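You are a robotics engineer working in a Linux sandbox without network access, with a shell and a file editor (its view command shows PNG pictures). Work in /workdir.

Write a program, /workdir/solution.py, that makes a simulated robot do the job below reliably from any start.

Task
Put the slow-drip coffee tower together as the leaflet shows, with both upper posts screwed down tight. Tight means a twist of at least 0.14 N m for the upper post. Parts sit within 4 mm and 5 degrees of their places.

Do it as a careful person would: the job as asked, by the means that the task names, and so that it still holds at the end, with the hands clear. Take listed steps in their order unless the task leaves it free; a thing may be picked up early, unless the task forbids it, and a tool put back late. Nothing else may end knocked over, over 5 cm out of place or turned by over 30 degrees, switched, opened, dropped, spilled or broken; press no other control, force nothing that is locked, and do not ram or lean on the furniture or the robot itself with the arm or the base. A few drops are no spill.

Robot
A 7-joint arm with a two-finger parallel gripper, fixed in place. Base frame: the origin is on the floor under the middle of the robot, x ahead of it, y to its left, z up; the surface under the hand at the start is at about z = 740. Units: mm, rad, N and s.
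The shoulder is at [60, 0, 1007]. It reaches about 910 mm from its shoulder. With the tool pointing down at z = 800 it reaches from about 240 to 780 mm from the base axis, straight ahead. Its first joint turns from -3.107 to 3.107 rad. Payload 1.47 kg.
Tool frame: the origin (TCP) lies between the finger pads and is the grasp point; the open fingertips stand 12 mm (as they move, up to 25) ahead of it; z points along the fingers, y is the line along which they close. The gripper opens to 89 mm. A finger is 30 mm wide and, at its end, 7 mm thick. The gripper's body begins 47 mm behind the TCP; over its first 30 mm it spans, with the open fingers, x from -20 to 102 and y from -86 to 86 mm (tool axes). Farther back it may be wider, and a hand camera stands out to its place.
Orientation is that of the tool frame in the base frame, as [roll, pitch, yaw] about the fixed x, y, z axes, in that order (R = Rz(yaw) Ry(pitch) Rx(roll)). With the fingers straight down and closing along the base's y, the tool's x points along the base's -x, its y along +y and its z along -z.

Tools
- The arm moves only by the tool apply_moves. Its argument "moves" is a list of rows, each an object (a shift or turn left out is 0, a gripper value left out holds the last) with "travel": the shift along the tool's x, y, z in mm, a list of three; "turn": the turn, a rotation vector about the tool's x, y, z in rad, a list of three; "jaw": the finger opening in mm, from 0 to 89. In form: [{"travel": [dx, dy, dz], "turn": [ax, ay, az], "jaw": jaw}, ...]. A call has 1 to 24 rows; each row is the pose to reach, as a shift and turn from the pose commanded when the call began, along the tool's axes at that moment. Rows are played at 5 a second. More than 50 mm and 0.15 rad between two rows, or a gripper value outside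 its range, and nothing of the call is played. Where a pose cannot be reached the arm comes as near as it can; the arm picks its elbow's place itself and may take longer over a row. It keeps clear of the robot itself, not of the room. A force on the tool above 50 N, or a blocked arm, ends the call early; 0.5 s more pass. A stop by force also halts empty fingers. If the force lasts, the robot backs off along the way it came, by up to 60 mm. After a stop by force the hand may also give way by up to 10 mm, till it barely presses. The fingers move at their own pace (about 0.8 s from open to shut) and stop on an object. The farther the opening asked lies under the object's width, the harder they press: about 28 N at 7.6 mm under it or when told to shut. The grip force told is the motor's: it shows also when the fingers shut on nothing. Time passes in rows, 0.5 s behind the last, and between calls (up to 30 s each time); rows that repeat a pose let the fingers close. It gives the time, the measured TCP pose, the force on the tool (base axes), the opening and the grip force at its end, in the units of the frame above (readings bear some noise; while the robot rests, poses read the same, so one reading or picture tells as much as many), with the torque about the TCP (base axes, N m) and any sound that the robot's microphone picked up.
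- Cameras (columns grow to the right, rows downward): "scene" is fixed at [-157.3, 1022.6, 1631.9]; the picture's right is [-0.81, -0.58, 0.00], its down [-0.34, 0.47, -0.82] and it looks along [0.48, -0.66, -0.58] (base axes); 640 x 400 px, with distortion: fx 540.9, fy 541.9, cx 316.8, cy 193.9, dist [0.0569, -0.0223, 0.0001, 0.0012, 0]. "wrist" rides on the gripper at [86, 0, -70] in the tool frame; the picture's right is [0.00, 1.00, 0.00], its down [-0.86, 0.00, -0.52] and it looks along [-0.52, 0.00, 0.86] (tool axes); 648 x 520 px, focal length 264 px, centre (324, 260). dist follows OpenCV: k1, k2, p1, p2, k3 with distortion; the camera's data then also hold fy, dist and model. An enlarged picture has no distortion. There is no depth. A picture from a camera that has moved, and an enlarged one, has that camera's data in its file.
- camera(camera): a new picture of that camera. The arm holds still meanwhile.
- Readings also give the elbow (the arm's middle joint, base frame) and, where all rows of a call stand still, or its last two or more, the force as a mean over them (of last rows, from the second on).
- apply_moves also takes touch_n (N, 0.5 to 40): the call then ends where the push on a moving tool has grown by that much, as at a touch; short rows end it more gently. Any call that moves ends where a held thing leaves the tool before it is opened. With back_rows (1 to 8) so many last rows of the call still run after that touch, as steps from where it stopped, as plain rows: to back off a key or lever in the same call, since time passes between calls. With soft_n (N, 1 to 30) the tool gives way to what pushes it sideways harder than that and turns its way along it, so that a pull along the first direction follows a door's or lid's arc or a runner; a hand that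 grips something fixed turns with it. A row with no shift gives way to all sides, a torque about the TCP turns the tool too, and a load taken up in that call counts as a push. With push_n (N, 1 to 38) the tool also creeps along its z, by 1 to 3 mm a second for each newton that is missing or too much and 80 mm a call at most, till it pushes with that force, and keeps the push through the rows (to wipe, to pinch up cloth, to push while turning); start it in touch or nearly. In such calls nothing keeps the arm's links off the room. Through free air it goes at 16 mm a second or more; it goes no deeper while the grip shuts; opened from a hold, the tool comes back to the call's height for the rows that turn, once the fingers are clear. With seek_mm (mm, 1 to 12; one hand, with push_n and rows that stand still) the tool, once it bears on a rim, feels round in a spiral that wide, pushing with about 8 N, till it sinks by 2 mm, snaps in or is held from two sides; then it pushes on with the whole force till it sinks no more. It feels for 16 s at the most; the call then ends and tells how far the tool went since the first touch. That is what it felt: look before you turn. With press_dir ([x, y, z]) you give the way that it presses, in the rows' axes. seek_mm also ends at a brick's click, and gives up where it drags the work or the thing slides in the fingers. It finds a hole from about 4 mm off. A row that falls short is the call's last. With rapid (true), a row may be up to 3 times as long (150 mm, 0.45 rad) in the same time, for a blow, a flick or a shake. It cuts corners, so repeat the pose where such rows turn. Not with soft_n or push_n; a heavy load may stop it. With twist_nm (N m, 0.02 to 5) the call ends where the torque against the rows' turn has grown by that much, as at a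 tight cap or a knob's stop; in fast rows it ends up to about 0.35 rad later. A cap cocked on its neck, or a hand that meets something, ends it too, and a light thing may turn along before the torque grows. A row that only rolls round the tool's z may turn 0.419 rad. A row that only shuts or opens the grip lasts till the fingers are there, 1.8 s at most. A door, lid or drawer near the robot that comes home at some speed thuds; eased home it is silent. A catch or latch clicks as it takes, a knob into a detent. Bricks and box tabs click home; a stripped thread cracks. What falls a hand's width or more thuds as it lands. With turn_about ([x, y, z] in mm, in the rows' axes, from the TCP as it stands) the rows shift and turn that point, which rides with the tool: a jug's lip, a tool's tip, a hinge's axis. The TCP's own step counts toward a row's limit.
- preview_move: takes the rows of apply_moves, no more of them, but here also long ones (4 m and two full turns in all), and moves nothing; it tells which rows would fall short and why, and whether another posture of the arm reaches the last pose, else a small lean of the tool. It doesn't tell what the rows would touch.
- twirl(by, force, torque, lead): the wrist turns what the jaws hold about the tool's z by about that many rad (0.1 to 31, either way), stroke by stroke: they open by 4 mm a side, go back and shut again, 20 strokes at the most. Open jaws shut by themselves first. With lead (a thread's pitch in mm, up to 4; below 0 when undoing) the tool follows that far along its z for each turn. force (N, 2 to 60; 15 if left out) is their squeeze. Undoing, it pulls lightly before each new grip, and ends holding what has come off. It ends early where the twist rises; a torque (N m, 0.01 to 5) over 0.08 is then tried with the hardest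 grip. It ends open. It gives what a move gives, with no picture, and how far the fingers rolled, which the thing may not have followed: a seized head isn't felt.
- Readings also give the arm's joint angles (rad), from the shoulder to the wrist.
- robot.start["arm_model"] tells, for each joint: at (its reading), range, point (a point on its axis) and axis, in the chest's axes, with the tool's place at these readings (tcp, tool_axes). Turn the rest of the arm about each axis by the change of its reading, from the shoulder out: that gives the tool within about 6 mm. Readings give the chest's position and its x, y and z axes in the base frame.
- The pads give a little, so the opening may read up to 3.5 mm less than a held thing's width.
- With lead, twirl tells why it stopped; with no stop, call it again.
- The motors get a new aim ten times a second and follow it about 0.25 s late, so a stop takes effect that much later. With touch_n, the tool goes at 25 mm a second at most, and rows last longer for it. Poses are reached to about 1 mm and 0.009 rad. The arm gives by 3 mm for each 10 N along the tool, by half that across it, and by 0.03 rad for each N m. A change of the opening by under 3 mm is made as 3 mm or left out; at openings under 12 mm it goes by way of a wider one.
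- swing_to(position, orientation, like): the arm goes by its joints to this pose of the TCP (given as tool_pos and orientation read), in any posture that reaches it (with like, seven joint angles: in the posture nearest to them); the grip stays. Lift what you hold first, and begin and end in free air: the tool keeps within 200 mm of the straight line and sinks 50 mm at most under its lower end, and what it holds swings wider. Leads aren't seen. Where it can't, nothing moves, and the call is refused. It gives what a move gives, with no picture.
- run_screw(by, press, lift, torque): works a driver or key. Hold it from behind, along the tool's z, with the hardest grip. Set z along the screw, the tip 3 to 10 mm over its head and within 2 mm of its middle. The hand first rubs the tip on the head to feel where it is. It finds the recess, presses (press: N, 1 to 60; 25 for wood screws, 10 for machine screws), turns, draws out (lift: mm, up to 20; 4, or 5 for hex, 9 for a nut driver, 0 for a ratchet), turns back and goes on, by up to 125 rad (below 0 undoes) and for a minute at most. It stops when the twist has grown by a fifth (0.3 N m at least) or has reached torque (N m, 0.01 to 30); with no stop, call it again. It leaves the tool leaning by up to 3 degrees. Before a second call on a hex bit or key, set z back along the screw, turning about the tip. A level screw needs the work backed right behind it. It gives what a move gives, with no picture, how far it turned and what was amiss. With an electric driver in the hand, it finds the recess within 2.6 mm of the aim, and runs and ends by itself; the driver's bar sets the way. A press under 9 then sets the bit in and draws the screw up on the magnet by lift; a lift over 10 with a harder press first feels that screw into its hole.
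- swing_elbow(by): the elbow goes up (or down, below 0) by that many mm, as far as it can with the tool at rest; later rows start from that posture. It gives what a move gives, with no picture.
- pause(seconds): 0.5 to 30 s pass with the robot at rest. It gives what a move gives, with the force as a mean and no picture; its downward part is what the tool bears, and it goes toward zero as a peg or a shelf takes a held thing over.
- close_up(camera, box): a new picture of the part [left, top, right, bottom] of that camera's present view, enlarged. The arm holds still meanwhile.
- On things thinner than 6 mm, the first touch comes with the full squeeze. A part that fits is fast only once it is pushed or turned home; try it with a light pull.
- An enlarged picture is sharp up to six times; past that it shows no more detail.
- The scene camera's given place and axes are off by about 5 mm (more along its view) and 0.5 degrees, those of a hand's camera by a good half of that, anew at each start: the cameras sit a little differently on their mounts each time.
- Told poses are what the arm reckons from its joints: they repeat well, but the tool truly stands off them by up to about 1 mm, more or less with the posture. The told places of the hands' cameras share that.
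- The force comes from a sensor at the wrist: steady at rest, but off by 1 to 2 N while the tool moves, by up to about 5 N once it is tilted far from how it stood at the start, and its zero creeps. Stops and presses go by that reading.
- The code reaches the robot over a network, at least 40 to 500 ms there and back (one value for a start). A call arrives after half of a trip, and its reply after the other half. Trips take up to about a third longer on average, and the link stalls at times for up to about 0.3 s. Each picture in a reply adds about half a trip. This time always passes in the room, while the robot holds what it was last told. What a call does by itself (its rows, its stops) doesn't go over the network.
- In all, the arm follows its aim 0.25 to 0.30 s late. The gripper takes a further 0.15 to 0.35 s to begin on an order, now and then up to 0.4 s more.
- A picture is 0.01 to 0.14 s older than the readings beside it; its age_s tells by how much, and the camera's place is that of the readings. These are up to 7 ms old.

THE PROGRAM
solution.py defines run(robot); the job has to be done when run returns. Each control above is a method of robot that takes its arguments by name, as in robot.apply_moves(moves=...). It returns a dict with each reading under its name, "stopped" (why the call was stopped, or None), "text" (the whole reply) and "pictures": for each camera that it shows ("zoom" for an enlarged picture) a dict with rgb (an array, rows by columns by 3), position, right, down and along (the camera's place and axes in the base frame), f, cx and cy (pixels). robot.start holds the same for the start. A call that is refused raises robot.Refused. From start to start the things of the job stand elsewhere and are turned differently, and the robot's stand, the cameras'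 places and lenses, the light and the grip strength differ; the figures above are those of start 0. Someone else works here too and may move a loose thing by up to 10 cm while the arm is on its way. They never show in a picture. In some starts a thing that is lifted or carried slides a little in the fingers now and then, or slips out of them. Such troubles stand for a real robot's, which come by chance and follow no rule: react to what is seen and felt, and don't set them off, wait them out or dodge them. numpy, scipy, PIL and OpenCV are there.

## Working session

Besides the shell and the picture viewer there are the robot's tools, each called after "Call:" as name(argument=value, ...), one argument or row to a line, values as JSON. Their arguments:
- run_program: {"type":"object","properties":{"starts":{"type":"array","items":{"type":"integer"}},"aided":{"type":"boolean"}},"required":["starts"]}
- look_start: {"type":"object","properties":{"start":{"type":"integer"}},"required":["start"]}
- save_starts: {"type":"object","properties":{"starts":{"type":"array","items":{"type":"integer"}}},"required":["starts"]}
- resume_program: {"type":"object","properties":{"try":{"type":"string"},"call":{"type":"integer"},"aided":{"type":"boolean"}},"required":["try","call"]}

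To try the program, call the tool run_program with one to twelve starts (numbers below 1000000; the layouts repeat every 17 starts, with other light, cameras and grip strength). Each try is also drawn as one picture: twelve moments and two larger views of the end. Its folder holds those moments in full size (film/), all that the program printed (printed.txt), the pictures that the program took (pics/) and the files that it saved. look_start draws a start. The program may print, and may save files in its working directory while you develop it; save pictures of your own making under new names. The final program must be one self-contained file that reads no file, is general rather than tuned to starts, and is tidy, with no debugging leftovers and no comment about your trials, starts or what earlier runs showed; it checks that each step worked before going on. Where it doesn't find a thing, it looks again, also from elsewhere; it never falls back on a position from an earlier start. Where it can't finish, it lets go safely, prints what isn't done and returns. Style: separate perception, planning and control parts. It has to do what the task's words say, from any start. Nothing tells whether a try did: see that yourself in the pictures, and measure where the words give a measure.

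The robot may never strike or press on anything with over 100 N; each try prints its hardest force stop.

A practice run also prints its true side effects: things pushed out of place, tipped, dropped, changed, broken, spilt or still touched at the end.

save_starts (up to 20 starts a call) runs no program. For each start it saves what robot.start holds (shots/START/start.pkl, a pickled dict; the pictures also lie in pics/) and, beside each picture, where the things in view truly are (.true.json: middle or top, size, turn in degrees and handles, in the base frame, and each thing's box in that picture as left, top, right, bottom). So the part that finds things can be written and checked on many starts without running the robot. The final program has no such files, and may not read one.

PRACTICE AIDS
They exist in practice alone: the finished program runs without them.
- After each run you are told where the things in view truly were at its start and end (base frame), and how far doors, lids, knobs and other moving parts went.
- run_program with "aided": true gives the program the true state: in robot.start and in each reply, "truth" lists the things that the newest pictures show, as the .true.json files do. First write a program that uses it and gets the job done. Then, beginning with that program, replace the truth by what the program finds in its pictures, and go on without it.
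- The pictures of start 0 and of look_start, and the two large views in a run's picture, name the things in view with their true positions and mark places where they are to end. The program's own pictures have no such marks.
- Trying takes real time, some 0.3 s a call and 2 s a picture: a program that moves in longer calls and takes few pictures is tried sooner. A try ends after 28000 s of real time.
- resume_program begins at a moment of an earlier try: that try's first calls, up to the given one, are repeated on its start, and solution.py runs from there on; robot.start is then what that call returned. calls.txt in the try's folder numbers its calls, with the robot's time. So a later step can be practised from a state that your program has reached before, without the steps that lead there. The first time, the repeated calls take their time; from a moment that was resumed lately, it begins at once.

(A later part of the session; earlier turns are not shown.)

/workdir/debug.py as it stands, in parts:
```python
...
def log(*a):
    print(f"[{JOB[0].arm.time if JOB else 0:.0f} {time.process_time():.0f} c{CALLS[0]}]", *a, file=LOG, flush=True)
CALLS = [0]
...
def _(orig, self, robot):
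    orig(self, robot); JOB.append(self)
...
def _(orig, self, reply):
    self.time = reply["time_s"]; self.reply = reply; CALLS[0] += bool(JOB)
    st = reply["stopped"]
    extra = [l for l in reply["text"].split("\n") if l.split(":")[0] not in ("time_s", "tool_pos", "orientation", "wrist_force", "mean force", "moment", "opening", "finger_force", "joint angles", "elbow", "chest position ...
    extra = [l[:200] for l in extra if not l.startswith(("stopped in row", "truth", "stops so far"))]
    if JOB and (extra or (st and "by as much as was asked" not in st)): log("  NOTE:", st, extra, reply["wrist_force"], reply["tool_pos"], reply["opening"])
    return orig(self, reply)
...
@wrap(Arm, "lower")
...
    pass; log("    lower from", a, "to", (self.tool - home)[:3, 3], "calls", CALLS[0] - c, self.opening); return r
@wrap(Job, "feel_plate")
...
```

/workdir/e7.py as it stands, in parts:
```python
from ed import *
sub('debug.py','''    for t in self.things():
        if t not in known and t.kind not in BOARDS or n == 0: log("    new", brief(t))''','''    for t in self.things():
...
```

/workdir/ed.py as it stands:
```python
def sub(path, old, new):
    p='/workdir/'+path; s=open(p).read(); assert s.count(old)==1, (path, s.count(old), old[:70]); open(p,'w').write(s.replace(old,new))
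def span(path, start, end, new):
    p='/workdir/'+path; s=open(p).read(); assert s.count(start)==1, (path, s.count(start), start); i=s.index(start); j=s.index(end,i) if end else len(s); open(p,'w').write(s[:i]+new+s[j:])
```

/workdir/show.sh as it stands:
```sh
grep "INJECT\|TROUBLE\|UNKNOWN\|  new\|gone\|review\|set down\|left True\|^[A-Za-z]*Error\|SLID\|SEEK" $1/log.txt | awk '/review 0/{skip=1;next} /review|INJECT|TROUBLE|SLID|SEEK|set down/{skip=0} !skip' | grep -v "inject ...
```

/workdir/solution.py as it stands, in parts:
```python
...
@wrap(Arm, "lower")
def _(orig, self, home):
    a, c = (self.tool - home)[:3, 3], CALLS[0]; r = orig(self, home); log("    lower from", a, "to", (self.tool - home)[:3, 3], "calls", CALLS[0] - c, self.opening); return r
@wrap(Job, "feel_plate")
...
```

```bash
cd /workdir; python3 - <<'E'
from ed import *
sub('debug.py','''def _(orig, self, home):
    a, c = (self.tool - home)[:3, 3], CALLS[0]; r = orig(self, home);''','''def _(orig, self, home, touch=5.0):
    a, c = (self.tool - home)[:3, 3], CALLS[0]; r = orig(self, home, touch)
    if touch > 5: log("    SEEK straight", touch, a[2].round(1), r.round(1))
    pass;''')
E
for s in 109 115 116 117 118 120 121 125 129 130; do echo == $s $(grep memory runs/023_start$s/log.txt); bash show.sh runs/023_start$s; grep -h "verify" runs/023_start$s/log.txt | sed 's/.*verify \[[^]]*\]/  v/'; done
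```

```text
== 109 [1520 291 c733] memory 342
[1146] set down [ 486.47 -199.79 756.32] [0. 0. 1.]
  v spreader [412.1 539.9 760.4] tilt 31.6 score 0.54 -> 0.72
== 115
[276] SLID 35 d [-1.07 -0.71 18.27] [-0. -0.2 -0. ] score 0.68
[339] TROUBLE a move was stopped (stopped in row 1: the held thing left the tool; the commanded pose is now th
[360] new funnel [492. 140. 759.2] tilt 0.0 score 0.87
[962] SLID 87 d [-0.87 0.02 2.57] [-0. -0.1 -0. ] score 0.74
[1313] SLID 122 d [-1.33 -0.6 1.68] [-0.1 1.2 0. ] score 0.76
[1373] SLID 129 d [-1.77 -1.13 1.74] [-0.1 1.2 -0. ] score 0.78
[1423] TROUBLE a move was stopped (stopped in row 1: the held thing left the tool; the commanded pose is now t
[1448] new finial [636.9 201.2 759.6] tilt 88.7 score 0.66
[1473] TROUBLE the fingers met something beside a finial [643.5 201.4 820.3] 31.8
[1524] TROUBLE the fingers met something beside a finial [643.6 200.3 820.8] 31.8
[1572] TROUBLE the fingers met something beside a finial [643.7 200.9 820.7] 31.8
[1624] TROUBLE the fingers met something beside a finial [643.8 201.3 820.8] 31.8
 if len(TROUBLES) > MAXT[0] or (len(TROUBLES) > 3 and len(set(TROUBLES[-4:])) == 1 and "slipped" not in TROUBL
RuntimeError: too many troubles
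== 116 [1412 191 c678] memory 342
[1101] SLID 128 d [-1.26 -0.08 2.07] [ 0. 1.2 -0. ] score 0.77
  v spreader [506.6 467.9 753.6] tilt 0.0 score 0.55 -> 0.71
== 117 [1636 215 c753] memory 372
[268] SLID 32 d [-10.32 0.09 20.61] [-0. -2.3 -0. ] score 0.67
[308] TROUBLE a move was stopped (stopped in row 4: the held thing left the tool; the commanded pose is now th
[328] new server [116.1 508.4 772.4] tilt 0.0 score 0.59
[978] SLID 98 d [-2.63 -0.29 5.1 ] [ 0. -15.2 0. ] score 0.74
[1246] SLID 133 d [-1.72 0.53 1.8 ] [0. 1. 0.] score 0.78
[1292] TROUBLE a move was stopped (stopped in row 5: the held thing left the tool; the commanded pose is now t
[1313] new finial [641. 53. 762.5] tilt 0.0 score 0.75
  v cylinder [184.5 683.1 774.1] tilt 77.7 score 0.53 -> 0.64
== 118 [1450 192 c658] memory 341
[1152] SLID 128 d [-1.51 0.36 2.17] [0. 1.2 0. ] score 0.77
  v server [463.6 110.4 768.4] tilt 24.6 score 0.49 -> 0.62
== 120 [1582 219 c749] memory 358
[1092] SLID 120 d [-1. -0.59 2.7 ] [-0. 1.2 0. ] score 0.79
[1197] SLID 134 d [ 3.58 -0.04 -3.55] [ 0. -31.2 0. ] score 0.59
[1197] TROUBLE a finial has slid too far in the fingers [241.3 432.7 995.2] 25.2
[1199] set down [105.19 592.97 754.74] [-0.49 0.08 0.87]
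[1240] new finial [ 98.8 592.6 759.3] tilt 90.1 score 0.69
[1240] gone finial [ 98.9 594.5 765.6] tilt 30.0 score 0.00
[1322] set down [106.85 601.06 759.74] [-0.99 0.15 0. ]
  v finial [714.2 143.9 751.5] tilt 22.0 score 0.49 -> 0.55
== 121 [1561 194 c627] memory 309
[439] SLID 56 d [ 1.04 -0.49 -0.98] [ 0. 1.3 -0. ] score 0.60
[1220] SLID 123 d [-1.73 0.28 1.13] [0. 1.7 0. ] score 0.79
== 125
[300] TROUBLE a move was stopped (stopped in row 2: the held thing left the tool; the commanded pose is now th
[326] new funnel [141.1 563. 760.1] tilt 0.0 score 0.86
[935] SLID 94 d [-0.62 -0.09 5.44] [ 0. -0. 0.] score 0.74
[1339] TROUBLE a move was stopped (stopped in row 5: the held thing left the tool; the commanded pose is now t
[1370] review 4 views 141-144 missing ['finial']
[1436] review 5 views 145-156 missing ['finial']
[1636] review 6 views 157-188 missing ['finial']
[1724] review 7 views 189-200 missing ['finial']
[1724] TROUBLE no finial is to be found [ 57.7 619.6 1085.7] 0.0
[1822] new finial [764.2 -1.1 750.2] tilt 91.4 score 0.40
[1889] verify [213, 214, 215, 216] finial [764.2 -1.1 750.2] tilt 91.4 score 0.40 -> gone
[1889] new finial [762.9 -1.4 753.8] tilt 0.0 score 0.55
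[1917] TROUBLE no finial can be reached [723.4 89.1 871. ] 0.0
[1989] TROUBLE no finial can be reached [ 50.2 599.4 1081.7] 0.0
[2067] TROUBLE no finial can be reached [ 49.8 598.9 1081.2] 0.0
[2147] TROUBLE no finial can be reached [ 51.1 599.3 1081.6] 0.0
 if len(TROUBLES) > MAXT[0] or (len(TROUBLES) > 3 and len(set(TROUBLES[-4:])) == 1 and "slipped" not in TROUBL
RuntimeError: too many troubles
  v finial [764.2  -1.1 750.2] tilt 91.4 score 0.40 -> gone
  v finial [762.9  -1.4 753.8] tilt 0.0 score 0.55 -> 0.55
== 129 [1665 467 c779] memory 370
[859] set down [597.81 115.53 772.24] [-0.24 0.97 0. ]
[878] SLID 94 d [-8.34 0.01 8.52] [ 0. 28.2 -0. ] score 0.25
[912] new cylinder [589.9 144.5 783.7] tilt 179.8 score 0.52
[912] gone cylinder [589.5 148.5 777.4] tilt 90.0 score 0.00
[1012] set down [597.81 115.53 772.24] [-0.24 0.97 0. ]
[1319] SLID 143 d [-1.54 0.06 1.78] [0. 1. 0.] score 0.76
  v cylinder [835.5  43.2 761.6] tilt 90.6 score 0.54 -> 0.55
  v server [199.7 435.4 770.1] tilt 26.6 score 0.55 -> 0.63
  v cylinder [589.9 144.5 783.7] tilt 179.8 score 0.52 -> 0.58
== 130 [1466 200 c709] memory 367
[202] SLID 36 d [0.01 0.8 4.12] [-0. -0.2 -0. ] score 0.62
[231] TROUBLE a server could not be lifted [346.3 315. 859.2] 66.1
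[363] TROUBLE a funnel could not be lifted [ 456.6 -365.4 819.2] 67.6
[944] SLID 108 d [-1.1 0.99 2.76] [ 0. -0.2 0. ] score 0.76
  v cylinder [ 516.8 -138.6  773.6] tilt 79.0 score 0.46 -> 0.66
  v server [ 347.4 -114.9  772.4] tilt 0.0 score 0.54 -> 0.58
```

```bash
cd /workdir && ls && wc -l src/* && bash show.sh runs/023_start115 | tail -40
```

```text
build.py
data
debug.py
dev.py
devlib.py
e1.py
e10.py
e11.py
e2.py
e3.py
e4.py
e5.py
e6.py
e7.py
e8.py
e9.py
ed.py
exp.py
exp1.py
fitdev.py
geo
inject.py
mont.py
pics
probe.py
runs
shots
show.sh
solution.py
src
src_015
src_019
src_020
start0
t1.py
t10.py
t11.py
t12.py
t13.py
t14.py
t15.py
t16.py
t17.py
t18.py
t19.py
t2.py
t20.py
t21.py
t22.py
t23.py
t24.py
t25.py
t26.py
t27.py
t28.py
t29.py
t3.py
t30.py
t31.py
t32.py
t33.py
t34.py
t4.py
t40.py
t41.py
t42.py
t43.py
t44.py
t45.py
t46.py
t47.py
t48.py
t5.py
t6.py
t7.py
t8.py
t9.py
t_cal.py
t_fing.py
t_geo.py
tmp
   228 src/1_geometry.py
   156 src/2_kit.py
   258 src/3_vision.py
   298 src/4_scene.py
   493 src/5_planning.py
   155 src/6_control.py
   565 src/7_job.py
  2153 total
[276] SLID 35 d [-1.07 -0.71 18.27] [-0. -0.2 -0. ] score 0.68
[339] TROUBLE a move was stopped (stopped in row 1: the held thing left the tool; the commanded pose is now th
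[360] new funnel [492. 140. 759.2] tilt 0.0 score 0.87
[962] SLID 87 d [-0.87 0.02 2.57] [-0. -0.1 -0. ] score 0.74
[1313] SLID 122 d [-1.33 -0.6 1.68] [-0.1 1.2 0. ] score 0.76
[1373] SLID 129 d [-1.77 -1.13 1.74] [-0.1 1.2 -0. ] score 0.78
[1423] TROUBLE a move was stopped (stopped in row 1: the held thing left the tool; the commanded pose is now t
[1448] new finial [636.9 201.2 759.6] tilt 88.7 score 0.66
[1473] TROUBLE the fingers met something beside a finial [643.5 201.4 820.3] 31.8
[1524] TROUBLE the fingers met something beside a finial [643.6 200.3 820.8] 31.8
[1572] TROUBLE the fingers met something beside a finial [643.7 200.9 820.7] 31.8
[1624] TROUBLE the fingers met something beside a finial [643.8 201.3 820.8] 31.8
 if len(TROUBLES) > MAXT[0] or (len(TROUBLES) > 3 and len(set(TROUBLES[-4:])) == 1 and "slipped" not in TROUBL
RuntimeError: too many troubles
```

```bash
cd /workdir && cat src/1_geometry.py src/2_*.py
```

```text
"""Assembles the slow-drip coffee tower.

Sections: geometry, the kit, perception, planning, control, the job.
Units are mm, rad and N. A pose is a 4 x 4 matrix, in the base frame unless said otherwise.
"""
from collections import Counter
from contextlib import suppress
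from dataclasses import dataclass
from functools import cache, cached_property
from itertools import product

import cv2
import numpy as np
from scipy.spatial.transform import Rotation

# ======================================================================================
# Geometry
# ======================================================================================

X, Y, UP = np.eye(3)


def unit(v):
    return v / (np.linalg.norm(v, axis=-1, keepdims=True) + 1e-12)


def rotation(vector):
    return cv2.Rodrigues(np.asarray(vector, float))[0]


def turn_of(matrix):
    return Rotation.from_matrix(matrix[:3, :3]).as_rotvec()


def pose(position=(0, 0, 0), axes=np.eye(3)):
    result = np.eye(4)
    result[:3, :3], result[:3, 3] = axes, position
    return result


def tool_pose(reply):
    return pose(reply["tool_pos"], Rotation.from_euler("xyz", reply["orientation"]).as_matrix())


def inverse(frame):
    return pose(-frame[:3, 3] @ frame[:3, :3], frame[:3, :3].T)


def turned(vector):
    return pose(axes=rotation(vector))


def shifted(frame, by):
    return pose(frame[:3, 3] + by, frame[:3, :3])


def between(start, end, share):
    """The pose that share of the way from start to end."""
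    turn = rotation(share * turn_of(end @ inverse(start)))
    return pose(start[:3, 3] + share * (end - start)[:3, 3], turn @ start[:3, :3])


def apply(frame, points):
    return points @ frame[:3, :3].T + frame[:3, 3]


def angle_between(a, b):
    return float(np.arccos(np.clip(unit(a) @ unit(b), -1, 1)))


def axes_along(axis):
    """The smallest rotation that takes z to the given axis."""
    hinge = np.cross(UP, axis)
    return rotation((unit(hinge) if np.linalg.norm(hinge) > 1e-6 else X) * angle_between(UP, axis))


def level(angle):
    return np.array([np.cos(angle), np.sin(angle), 0.0])


def heading(vector):
    return float(np.arctan2(vector[1], vector[0]))


def spread(low, high, step):
    """Evenly spaced values from low to high, both included, at most a step apart."""
    return np.linspace(low, high, int(np.ceil((high - low) / step)) + 1)


def lattice(*values):
    return np.stack(np.meshgrid(*values, indexing="ij"), -1).reshape(-1, len(values))


def circle(radius, z, step):
    """Points on a circle round the z axis, with the direction outward and the tangent at each."""
    angles = np.linspace(0, 2 * np.pi, max(10, int(2 * np.pi * radius / step)), endpoint=False)
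    outward = np.c_[np.cos(angles), np.sin(angles), 0 * angles]
    return radius * outward + z * UP, outward, np.cross(UP, outward)


class Lathe:
    """A turned solid, given by its (radius, height) profile, which runs anticlockwise."""

    CELL, MARGIN, CREASE = 0.25, 12.0, np.radians(35)

    def __init__(self, profile, at=(0, 0, 0), clear=False):
        self.profile, self.at, self.clear = np.array(profile, float), np.array(at, float), clear
        self.ahead = np.roll(self.profile, -1, 0)
        self.normals = unit(self.ahead - self.profile)[:, ::-1] * [1, -1]
        self.low = np.array([0, self.profile[:, 1].min() - self.MARGIN])
        self.high = self.profile.max(0) + self.MARGIN
        cells = lattice(*(np.arange(a, b + self.CELL, self.CELL) for a, b in zip(self.low, self.high)))
        distance, inside = np.full(len(cells), np.inf), np.zeros(len(cells), bool)
        for a, b in zip(self.profile, self.ahead):
            if a[0] or b[0]:
                t = np.clip((cells - a) @ (b - a) / ((b - a) @ (b - a)), 0, 1)
                distance = np.minimum(distance, np.linalg.norm(cells - a - t[:, None] * (b - a), axis=1))
                if a[1] != b[1]:
                    t = (cells[:, 1] + 1e-6 - a[1]) / (b[1] - a[1])
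                    inside ^= (t >= 0) & (t < 1) & (cells[:, 0] < a[0] + t * (b[0] - a[0]))
        self.table = np.where(inside, -distance, distance).reshape(len(np.unique(cells[:, 0])), -1)

    def distance(self, points):
        """Signed distance from the surface."""
        local = points - self.at
        radius, z = np.hypot(local[..., 0], local[..., 1]), local[..., 2]
        near_radius, near_z = np.minimum(radius, self.high[0]), np.clip(z, self.low[1], self.high[1])
        cell = (near_radius / self.CELL + 0.5).astype(int), ((near_z - self.low[1]) / self.CELL + 0.5).astype(int)
        return self.table[cell] + 0.8 * np.hypot(radius - near_radius, z - near_z)

    def surface(self, step):
        rings = [a + t * (b - a) for a, b in zip(self.profile, self.ahead) if a[0] or b[0]
                 for t in spread(0, 1, step / np.linalg.norm(b - a))[:-1]]
        return np.vstack([circle(radius, z, step)[0] for radius, z in rings]) + self.at

    def edges(self, eye, step):
        """Contours and creases as seen from the eye: points, tangents, and whether each is a contour."""
        eye = eye - self.at
        found = []
        for (radius, z), (next_radius, next_z), before, after in zip(
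                self.profile, self.ahead, np.roll(self.normals, 1, 0), self.normals):
            if radius == 0:
                continue
            points, outward, tangents = circle(radius, z, step)
            sight = np.c_[outward @ eye - radius, np.full(len(points), eye[2] - z)]
            contour = (sight @ before) * (sight @ after) < 0
            keep = contour | (before @ after < np.cos(self.CREASE))
            found.append((points[keep], tangents[keep], contour[keep]))
            if abs(after[0]) < 1e-6:
                continue
            cosine = (radius - after[1] * (eye[2] - z) / after[0]) / (np.hypot(*eye[:2]) + 1e-9)
            for side in (-1, 1) if abs(cosine) < 1 else ():
                out = level(heading(eye) + side * np.arccos(cosine))
                start, run = radius * out + z * UP, (next_radius - radius) * out + (next_z - z) * UP
                count = int(np.ceil(np.linalg.norm(np.cross(run, unit(eye - start))) / step))
                t = (np.arange(count)[:, None] + 0.5) / max(count, 1)
                found.append((start + t * run, np.tile(unit(run), (count, 1)), np.ones(count, bool)))
        points, tangents, contour = map(np.concatenate, zip(*found))
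        return points + self.at, tangents, contour


class Block:
    """A box between two corners; its top face may show round holes, given as (x, y, radius)."""

    clear = False

    def __init__(self, low, high, holes=()):
        self.low, self.high, self.holes = np.array(low, float), np.array(high, float), holes

    def distance(self, points):
        beyond = np.maximum(self.low - points, points - self.high)
        return np.linalg.norm(np.maximum(beyond, 0), axis=-1) + np.minimum(beyond.max(-1), 0)

    def surface(self, step):
        points = lattice(*(spread(a, b, step) for a, b in zip(self.low, self.high)))
        return points[((points == self.low) | (points == self.high)).any(1)]

    def edges(self, eye, step):
        found = []
        facing = eye < self.low, eye > self.high
        for along, first, second in product(range(3), range(2), range(2)):
            i, j = (along + 1) % 3, (along + 2) % 3
            if facing[first][i] or facing[second][j]:
                values = spread(self.low[along], self.high[along], 2 * step)[1:-1]
                points = np.zeros((len(values), 3))
                points[:, along] = values
                points[:, i], points[:, j] = (self.low, self.high)[first][i], (self.low, self.high)[second][j]
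                contour = np.full(len(values), facing[first][i] != facing[second][j])
                found.append((points, np.tile(np.eye(3)[along], (len(values), 1)), contour))
        for x, y, radius in self.holes:
            points, _, tangents = circle(radius, self.high[2], step / 2)
            found.append((points + [x, y, 0], tangents, np.ones(len(points), bool)))
        return tuple(map(np.concatenate, zip(*found)))


class Shape:
    """A rigid union of solids."""

    def __init__(self, *solids, step=3.0):
        self.solids = solids
        self.pieces = [solid.surface(step) for solid in solids]
        self.points = np.vstack(self.pieces)
        self.middle = (self.points.min(0) + self.points.max(0)) / 2
        self.radius = np.linalg.norm(self.points - self.middle, axis=1).max()

    def distance(self, points):
        return np.min([solid.distance(points) for solid in self.solids], 0)

    def hides(self, points, eye, glass_too=False):
        """Which points have one of the solids between them and the eye."""
        rays = unit(eye - points)
        nearest = np.maximum(((self.middle - points) * rays).sum(1) - self.radius, 0)
        steps = np.r_[0.8, 1.6, np.arange(2.8, min(2 * self.radius, 130), 2.5)]
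        samples = points[:, None] + (nearest[:, None] + steps)[..., None] * rays[:, None]
        hidden = np.zeros(len(points), bool)
        for solid in self.solids:
            if glass_too or not solid.clear:
                hidden |= solid.distance(samples).min(1) < -0.25
        return hidden

    def edges(self, eye, step):
        """The edges that show from the eye: points, tangents, and how plainly each should show."""
        points, tangents, contour = map(np.concatenate, zip(*(s.edges(eye, step) for s in self.solids)))
        weights = np.where(contour, 1.0, 0.5) * ~self.hides(points, eye)
        if any(solid.clear for solid in self.solids):
            weights *= np.where(self.hides(points, eye, glass_too=True), 0.4, 1.0)
        keep = weights > 0
        return points[keep], tangents[keep], weights[keep]


# ======================================================================================
# The kit and the hand
# ======================================================================================

PLATE, LOWER_POST, UPPER_POST, STUD = 12.0, 85.0, 85.0, 21.0
SHELF_WIDTH, SHELF_THICKNESS = 50.0, 8.0
LOWER_SHELF_TOP = LOWER_POST + SHELF_THICKNESS
UPPER_SHELF_TOP = LOWER_SHELF_TOP + UPPER_POST + SHELF_THICKNESS
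POST_PITCH, BREWER_PITCH = 108.0, 45.0
BOARD_TOP, RAIL_TOP, HOLDER_TOP = 10.0, 18.0, 28.0
HOLDERS, PEG = [(0, -73), (85, -73), (85, -143)], (-85, -73)    # on a board, from the middle of its shelf


@dataclass(frozen=True, eq=False)
class Kind:
    """A kind of part. Its frame lies in the middle of its foot, with z up its axis."""

    name: str
    shape: Shape
    colour: str
    grips: tuple = ()               # where the fingers may take it: (width, from this height, to this height)
    entry: float = 0.0              # how far it and its seat overlap once it is home
    round: bool = True
    spout: bool = False
    rests: tuple = (0, BOARD_TOP)   # how high above the table its foot may be when it stands upright
    rights_from: float = 0.0        # the tilt, in degrees, from which it falls back on its foot


def lathe(*profile, clear=False):
    return Shape(Lathe(profile, clear=clear), step=2.0)


def spouted(name, shape, colour, grips, spout):
    return Kind(name, shape, colour, grips, spout, spout=True, rests=(0, BOARD_TOP, HOLDER_TOP - spout))


def post_profile(radius, foot, shoulder):
    top = shoulder + STUD
    return [(0, foot), (radius, foot), (radius, shoulder), (4, shoulder), (4, top - 2.5), (2.7, top), (0, top)]


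def in_pairs(profile, pitch):
    return [Lathe(profile, side * pitch * X) for side in (-1, 1)]


def base_solids():
    ring = [(23, PLATE), (28, PLATE), (28, PLATE + 6), (24.5, PLATE + 6), (23, PLATE + 4)]
    return [Block((-129.7, -49.7, 0.5), (129.7, 49.7, PLATE - 0.5)),
            *in_pairs(post_profile(9, PLATE, LOWER_POST), POST_PITCH), *in_pairs(ring, BREWER_PITCH)]


def shelf_shape():
    holes = [(side * x, 0, radius) for side in (-1, 1) for x, radius in ((POST_PITCH, 4.75), (BREWER_PITCH, 6.5))]
    return Shape(Block((-125, -SHELF_WIDTH / 2, 0), (125, SHELF_WIDTH / 2, SHELF_THICKNESS), holes))


def board_shape(hand):
    """A parts board with its rails and holders; its frame lies on the table under the middle of its shelf."""
    holder = [(6.5, BOARD_TOP), (12, BOARD_TOP), (12, HOLDER_TOP), (6.5, HOLDER_TOP)]
    return Shape(Block((-130, -248, 0), (130, 32, BOARD_TOP)),
                 *(Block((x - 4, -28, BOARD_TOP), (x + 4, 28, RAIL_TOP)) for x in (-80, 80)),
                 *(Lathe(holder, (hand * x, y, 0)) for x, y in HOLDERS))


BASE = Kind("base", Shape(*base_solids()), "slate", round=False, rests=(0,))
STAND = Kind("stand", Shape(*in_pairs(post_profile(10, LOWER_SHELF_TOP, LOWER_SHELF_TOP + UPPER_POST), POST_PITCH),
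                            Block((-125, -25, LOWER_POST), (125, 25, LOWER_SHELF_TOP)), *base_solids()),
             "slate", round=False, rests=(0,))
BOARDS = {Kind("board", board_shape(hand), "wood", round=False, rests=(0,)): hand for hand in (-1, 1)}
SHELF = Kind("shelf", shelf_shape(), "walnut", ((SHELF_WIDTH, 0, SHELF_THICKNESS),), STUD, round=False,
             rests=(0, BOARD_TOP, RAIL_TOP), rights_from=55)
POST = Kind("post", lathe(*post_profile(10, 0, UPPER_POST)), "walnut", ((20, 40, UPPER_POST),), 12)
SERVER = Kind("server", lathe((0, 0), (22, 0), (22, 6.5), (27, 11), (27, 45), (24, 45), (24, 11), (0, 11), clear=True),
              "glass", ((54, 11, 45),), 6, rights_from=35)
FUNNEL = Kind("funnel", lathe((5, 0), (21, 0), (23, 2.5), (23, 7), (28, 7), (28, 18), (5, 4)),
              "white", ((56, 7, 18),), 7, rights_from=70)
SPREADER = Kind("spreader", lathe((0, 0), (16.8, 0), (17.8, 1.5), (17.8, 5), (6, 5), (6, 24.6), (4.6, 26), (0, 26)),
                "steel", ((12, 5, 25), (35.6, 1.5, 5)), 12, rights_from=50)
FINIAL = Kind("finial", lathe((5.6, 0), (10, 0), (10, 12.3), (7.3, 19.6), (2, 25), (0, 25), (0, 14), (4.6, 14), (4.6, 1.5)),
              "brass", ((20, 0, 12.5),), 13, rights_from=30)
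LID = Kind("lid", lathe((0, 0), (13.8, 0), (16, 3), (16, 7), (21, 7), (21, 10), (13, 13), (6, 13), (7.5, 16), (7.5, 26),
                        (5.5, 28), (0, 28)), "walnut", ((15, 16, 26), (42, 7, 10)), 7, rights_from=65)
CYLINDER = spouted("cylinder", Shape(
    Lathe([(0, 0), (4, 0), (6, 3), (6, 16), (22, 16), (22, 68), (19, 68), (19, 19), (0, 19)], clear=True),
    Lathe([(0, 19), (19, 19), (19, 56), (0, 56)]), step=2.0), "grounds", ((44, 16, 68),), 16)
VALVE = spouted("valve", lathe((0, 0), (4, 0), (6, 3), (6, 16), (12.2, 16), (12.3, 34), (7.9, 34), (6.6, 32.2), (6.5, 21),
                               (0, 21)), "brass", ((24.6, 18, 34),), 16)
GLOBE = spouted("globe", lathe((0, 0), (4, 0), (6, 3), (6, 12), (12, 12), (21, 19), (26.4, 28), (28, 38), (25.6, 48),
                               (20, 56), (20, 68), (17, 68), (17, 55), (24, 38), (10, 15), (0, 15)),
                "teal", ((40, 56, 68), (56, 30, 44)), 12)
PARTS = (SHELF, POST, GLOBE, FUNNEL, LID, CYLINDER, SERVER, SPREADER, VALVE, FINIAL)    # the plainest to see first


@dataclass(frozen=True, eq=False)
class Step:
    """One part of the leaflet: where its foot goes in the base's frame, and the step whose part bears it."""

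    kind: Kind
    along: float
    height: float
    support: "Step" = None


def leaflet():
    """The steps in the leaflet's order."""
    def pair(kind, pitch, height, supports=(None, None)):
        return [Step(kind, side * pitch, height, support) for side, support in zip((-1, 1), supports)]

    servers = pair(SERVER, BREWER_PITCH, PLATE)
    funnels = pair(FUNNEL, BREWER_PITCH, PLATE + 45 - FUNNEL.entry, servers)
    lower_shelf = [Step(SHELF, 0, LOWER_POST)]
    posts = pair(POST, POST_PITCH, LOWER_SHELF_TOP)
    cylinders = pair(CYLINDER, BREWER_PITCH, LOWER_SHELF_TOP - CYLINDER.entry, 2 * lower_shelf)
    spreaders = pair(SPREADER, BREWER_PITCH, cylinders[0].height + 56, cylinders)
    upper_shelf = [Step(SHELF, 0, LOWER_SHELF_TOP + UPPER_POST)]
    valves = pair(VALVE, BREWER_PITCH, UPPER_SHELF_TOP - VALVE.entry, 2 * upper_shelf)
    finials = pair(FINIAL, POST_PITCH, UPPER_SHELF_TOP, posts)
    globes = pair(GLOBE, BREWER_PITCH, valves[0].height + 34 - GLOBE.entry, valves)
    lids = pair(LID, BREWER_PITCH, globes[0].height + 68 - LID.entry, globes)
    return servers + funnels + lower_shelf + posts + cylinders + spreaders + upper_shelf + valves + finials + globes + lids


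WIDEST_OPENING = 89.0


def fingertip(opening):
    """How far the fingertips stand ahead of the TCP: each finger swings on a 55 mm link."""
    return np.sqrt(55.0 ** 2 - (opening / 2 - 9) ** 2) - 30


def finger_blocks(opening):
    """Plate, backing and knuckle of both fingers, in the tool frame."""
    layers = [(15, 0, 7, -40, 0), (8, 7, 14, -42, -8.3), (13, 2, 26, -62, -38)]
    tip, blocks = fingertip(opening), []
    for side, (half, inner, outer, back, front) in product((-1, 1), layers):
        near, far = sorted(side * (opening / 2 + y) for y in (inner, outer))
        blocks.append(Block((-half, near, tip + back), (half, far, tip + front)))
    return blocks


def body_blocks(opening):
    """Linkage, palm, housing, camera with its strut, connector and wrist, in the tool frame."""
    links = 58 + 29 * opening / WIDEST_OPENING
    return [Block((-14, -links, -95), (14, links, -42)), Block((-24, -46, -75), (24, 46, -46)),
            Block((-41, -54, -140), (41, 54, -62)), Block((68, -17, -100), (108, 17, -54)),
            Block((30, -17, -135), (95, 17, -82)), Block((-62, -22, -115), (-35, 22, -76)),
            Block((-50, -50, -215), (50, 50, -135))]


@cache
def hand_points(*openings):
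    """Points on the hand, with its fingers at each of these openings."""
    return np.vstack([block.surface(3.0) for opening in openings for block in finger_blocks(opening)]
                     + [block.surface(8.0) for block in body_blocks(max(openings))])
```

```bash
cd /workdir && cat src/3_vision.py
```

```text
# ======================================================================================
# Perception: pictures, and fitting shapes to them
# ======================================================================================

OPPONENTS = np.float32([[0, 1.5, 0], [1, -1.5, -1], [0, 0, 1]]) / 2    # light to brightness, redness, blueness
COLOURS = {                                                             # the ranges of those three, beside the table's
    "wood": [(-0.55, 0.5), (-0.17, 0.2), (-0.15, 0.1)], "glass": [(-0.5, 0.5), (-0.3, 0.2), (-0.15, 0.12)],
    "white": [(0.05, 2), (-0.45, -0.1), (0.13, 0.45)], "steel": [(-0.6, 2), (-0.45, -0.08), (0.14, 0.45)],
    "slate": [(-2, -0.45), (-0.42, -0.1), (0.18, 0.45)], "grounds": [(-1.5, -0.35), (-0.15, 0.08), (0.06, 0.26)],
    "walnut": [(-1.5, -0.3), (0.03, 0.33), (-0.08, 0.2)], "teal": [(-2, 0.3), (-2, -0.33), (0, 0.6)],
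    "brass": [(-2, 2), (-0.4, 0.7), (-2, -0.2)]}


@dataclass(eq=False)
class Thing:
    """Something that has been found, with how well the pictures bore it out."""

    kind: Kind
    frame: np.ndarray
    score: float = 0.0

    @property
    def middle(self):
        return apply(self.frame, self.kind.shape.middle)

    @property
    def axis(self):
        return self.frame[:3, 2]

    @property
    def points(self):
        return apply(self.frame, self.kind.shape.points)

    @property
    def probes(self):
        """A few points on the upper half."""
        points = self.points[::len(self.kind.shape.points) // 80]
        return points[points[:, 2] >= np.median(points[:, 2])]

    @property
    def pieces(self):
        return [apply(self.frame, piece[::3]) for piece in self.kind.shape.pieces]

    def turned(self, turn):
        """The thing turned about its middle."""
        return Thing(self.kind, pose(self.middle, turn) @ shifted(self.frame, -self.middle))

    def distance(self, points):
        return self.kind.shape.distance(apply(inverse(self.frame), points))

    def hides(self, points, eye, glass_too=False):
        local, eye = apply(inverse(self.frame), points), apply(inverse(self.frame), eye)
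        shape, hidden = self.kind.shape, np.zeros(len(points), bool)
        rays, offsets = unit(eye - local), shape.middle - local
        passing = (np.linalg.norm(np.cross(offsets, rays), axis=1) < shape.radius) & (
            (offsets * rays).sum(1) > -shape.radius)
        if passing.any():
            hidden[passing] = shape.hides(local[passing], eye, glass_too)
        return hidden


def ranked(things):
    return sorted(things, key=lambda thing: -thing.score)


def best_of(things, favourite=None, by=0.0):
    """The thing with the best score; a favourite has to be beaten by so much."""
    return max(things, key=lambda thing: thing.score + by * (thing is favourite))


def camera_pose(picture):
    left, _, right = np.linalg.svd(np.c_[picture["right"], picture["down"], picture["along"]])
    return pose(picture["position"], left @ right)


def sample(image, pixels):
    pixels = pixels.astype(np.float32)
    return cv2.remap(image, pixels[..., 0], pixels[..., 1], cv2.INTER_LINEAR, borderMode=cv2.BORDER_REPLICATE)


class Sight:
    """Where things fall in a picture of the hand camera, and which of them show."""

    def __init__(self, frame, focal, centre, size, tool, opening):
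        self.focal, self.centre, self.size, self.tool, self.opening = focal, centre, size, tool, opening
        self.stand_at(frame)

    def stand_at(self, frame):
        self.frame, self.eye = frame, frame[:3, 3]
        self.unmasked = np.ones(self.size[::-1], np.uint8)
        for block in finger_blocks(self.opening) + body_blocks(self.opening)[:2]:
            self.paint_out(self.unmasked, apply(self.tool, lattice(*zip(block.low - 0.8, block.high + 0.8))))

    def paint_out(self, image, points):
        cv2.fillConvexPoly(image, cv2.convexHull(self.project(points).astype(np.int32)), 0)

    def mask(self, thing):
        for piece in thing.pieces:
            self.paint_out(self.unmasked, thing.middle + 1.05 * (piece - thing.middle))

    def depth(self, points):
        return (points - self.eye) @ self.frame[:3, 2]

    def project(self, points):
        local = (points - self.eye) @ self.frame[:3, :3]
        return self.centre + self.focal * local[..., :2] / np.maximum(local[..., 2:], 5)

    def cells(self, pixels):
        """Row and column indices, kept inside the picture."""
        whole = np.clip(pixels + 0.5, 0, self.size - 1).astype(int)
        return whole[..., 1], whole[..., 0]

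    def shows(self, points, others=()):
        pixels = self.project(points)
        shown = ((pixels > 4) & (pixels < self.size - 5)).all(-1) & (self.unmasked[self.cells(pixels)] > 0)
        for other in others:
            shown[shown] = ~other.hides(points[shown], self.eye)
        return shown

    def outline(self, thing, count, others=()):
        """About so many points on the thing's edges that should show: points, tangents and weights."""
        shape = thing.kind.shape
        step = max(8 * shape.radius / count, 2.5 * self.depth(thing.middle) / self.focal)
        points, tangents, weights = shape.edges(apply(inverse(thing.frame), self.eye), step)
        points, tangents = apply(thing.frame, points), tangents @ thing.frame[:3, :3].T
        shown = self.shows(points, others)
        return points[shown], tangents[shown], weights[shown]


class View(Sight):
    """A picture from the hand camera; scale is its pixels per mm at the spot that it was aimed at."""

    def __init__(self, picture, mount, correction, opening, aim):
        self.told, self.aim, self.tints = camera_pose(picture), aim, {}
        self.light = cv2.GaussianBlur((picture["rgb"].astype(np.float32) + 20) ** 2, (0, 0), 0.8)
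        super().__init__(self.told @ correction, picture["f"], np.array([picture["cx"], picture["cy"]]) - 0.5,
                         np.array(self.light.shape[1::-1]), self.told @ inverse(mount), opening)
        self.scale = self.focal / self.depth(aim)

    @cached_property
    def tones(self):
        return np.log(self.light) @ OPPONENTS

    def tint(self, colour, table_tone):
        """How much each pixel looks like that colour, from 0 to 1; glass is greener than the wood round it."""
        if colour not in self.tints:
            tones, (low, high) = self.tones - table_tone, np.float32(COLOURS[colour]).T
            tint = np.clip(np.minimum(tones - low, high - tones) / np.float32([0.2, 0.06, 0.06]) + 0.5, 0, 1).min(2)
            if colour == "glass":
                round_about = cv2.GaussianBlur(tones[..., 1] * tint, (0, 0), 30 * self.scale)
                round_about /= cv2.GaussianBlur(tint, (0, 0), 30 * self.scale) + 1e-3
                tint *= np.clip((round_about - tones[..., 1]) / 0.06, 0, 1)
            self.tints = {colour: tint * self.unmasked}
        return self.tints[colour]

    @cached_property
    def grain(self):
        """The direction of the edges near each pixel as a complex number of twice its angle, up to 1 in size."""
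        slope = (cv2.Sobel(self.tones, -1, 1, 0) + 1j * cv2.Sobel(self.tones, -1, 0, 1)) / 8
        moments = np.dstack([(slope ** 2).sum(2).real, (slope ** 2).sum(2).imag, (np.abs(slope) ** 2).sum(2)])
        along, across, energy = cv2.split(cv2.GaussianBlur(moments, (0, 0), max(1.0, 0.9 * self.scale)))
        return -(along + 1j * across) / (energy + 0.0004 / max(1.0, self.scale)) * self.unmasked

    def offsets(self, points, tangents, reach):
        """Seeks an edge within reach of each point: the way across, how far off in mm, and how sure that is."""
        if not len(points):
            return np.zeros((0, 3)), np.zeros(0), np.zeros(0)
        across, pixels = unit(np.cross(tangents, points - self.eye)), self.project(points)
        along = unit(self.project(points + 0.1 * tangents) - pixels)
        normal = along[:, ::-1] * [1, -1]
        scale = ((self.project(points + 0.1 * across) - pixels) * normal).sum(1) / 0.1
        span = max(reach * np.median(np.abs(scale)), 2.0)
        steps = np.arange(-np.ceil(span) - 2, np.ceil(span) + 2.1, 0.5)
        line = pixels[:, None] + steps[:, None] * normal[:, None]
        light = sum(sample(self.light, line + beside * along[:, None]) for beside in (-2, 0, 2))
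        tones = light / light.mean(1, keepdims=True) @ OPPONENTS
        slope, steps = np.linalg.norm(tones[:, 4:] - tones[:, :-4], axis=2), steps[3:-3]
        before, here, after = slope[:, :-2], slope[:, 1:-1], slope[:, 2:]
        sure = here ** 2 / (here ** 2 + 0.04 ** 2) * ((here > before) & (here >= after))
        best = np.arange(len(points)), (sure * here ** 0.25 * np.exp(-2 * (steps / span) ** 2)).argmax(1)
        between = (before - after)[best] / np.minimum((before - 2 * here + after)[best], -1e-9)
        return across, (steps[best[1]] + 0.25 * np.clip(between, -1, 1)) / scale, sure[best]


def robust_step(slopes, offsets, weights, reach, stiffness, strain):
    """The change that best explains the offsets, against springs of the given stiffness and present strain."""
    change = np.zeros(len(strain))
    for _ in range(4):
        trust = weights / (1 + (3 * (offsets - slopes @ change) / reach) ** 2)
        change = np.linalg.solve((slopes.T * trust) @ slopes + stiffness,
                                 (slopes.T * trust) @ offsets - stiffness @ strain)
    return change


def leeway(shift=(20, 20, 20), turn=(0.5, 0.5, 0.5), axes=np.eye(3)):
    """The stiffness that holds a fit to its first guess, from how far it may shift and turn along these axes."""
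    both = np.kron(np.eye(2), axes)
    return both @ np.diag(np.r_[shift, turn] ** -2.0) @ both.T


FREE = leeway()
STANDING = leeway(turn=(1e-4, 1e-4, 0.5))
LEVEL = leeway((4, 4, 1), (1e-4, 1e-4, 0.02))
RESTING = leeway((20, 20, 0.2), (1e-4, 1e-4, 0.5))
FIXED = leeway((0.3, 0.3, 0.3), (1e-4, 1e-4, 1e-4))


def refine(guess, views, stiffness=FREE, others=(), reaches=(3, 2, 1.5, 1)):
    """Moves a thing until its edges lie on those in the pictures; its score is the share of them that then do."""
    thing = Thing(guess.kind, guess.frame)
    for reach in reaches:
        rows = []
        for view in views:
            points, tangents, weights = view.outline(thing, 120 if thing.kind.round else 200, others)
            across, offsets, sure = view.offsets(points, tangents, reach)
            blur = max(0.35, 0.7 * view.depth(thing.middle) / view.focal)
            rows.append((np.c_[across, np.cross(points - thing.middle, across)], offsets, sure, weights,
                         np.full(len(points), blur)))
        slopes, offsets, sure, weights, blur = map(np.concatenate, zip(*rows))
        strain = np.r_[thing.middle - guess.middle, turn_of(thing.frame @ inverse(guess.frame))]
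        change = robust_step(slopes, offsets, 0.1 * sure * weights / blur ** 2, reach, stiffness, strain)
        thing.frame = shifted(thing.turned(rotation(change[3:])).frame, change[:3])
        close = np.exp(-0.5 * ((offsets - slopes @ change) / blur) ** 2)
        thing.score = float((weights * sure * close).sum() / (weights.sum() + 10))
    return thing


def sweep(guess, views, shifts, others=(), tints=None):
    """Tries a thing at all these shifts and gives the best; tints are the views' maps of its colour."""
    total, weight = np.zeros(len(shifts)), 5.0
    inside = guess.points[::max(1, len(guess.kind.shape.points) // 30)]
    for index, view in enumerate(views):
        points, tangents, weights = view.outline(guess, 40, others)
        pixels = view.project(points)
        direction = unit(view.project(points + 0.1 * tangents) - pixels) @ [1, -1j]
        moves = (view.project(guess.middle + shifts) - view.project(guess.middle))[:, None]
        total += (view.grain[view.cells(pixels + moves)] @ (weights * direction ** 2).astype(np.complex64)).real
        if tints:
            total += 0.5 * weights.sum() * tints[index][view.cells(view.project(inside) + moves)].mean(1)
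        weight += weights.sum()
    return Thing(guess.kind, shifted(guess.frame, shifts[total.argmax()]), total.max() / weight)


def refit_in_hand(held, view):
    """Where a held thing is now: about where it was, unless the picture shows that it has slid or turned."""
    axes, grip = view.tool[:3, :3], view.tool[:3, 3] + fingertip(view.opening) / 2 * view.tool[:3, 2]
    ray = unit(held.middle - view.eye)
    snug = leeway((0.7, 0.5, 0.05), (0.005, 0.02, 0.005), np.c_[np.cross(axes[:, 1], ray), axes[:, 1], ray])
    fit = refine(held, [view], snug, (), (3, 2, 1, 0.7))
    shifts, guesses = lattice(spread(-18, 18, 1.2), [0], spread(-2, 2, 2)) @ axes.T, []
    for pitch, slide in product(np.arange(-4, 5) * 0.12, np.arange(-10, 26, 5)):
        frame = pose(grip + slide * axes[:, 2], rotation(pitch * axes[:, 1])) @ shifted(held.frame, -grip)
        guesses.append(sweep(Thing(held.kind, frame), [view], shifts))
    loose = leeway((5, 0.5, 5), (0.005, 0.2, 0.005), axes)
    slid = [refine(guess, [view], loose, (), (3, 2, 1.5, 1, 0.7)) for guess in [fit] + ranked(guesses)[:3]]
    return best_of([fit] + slid, fit, 0.1)
```

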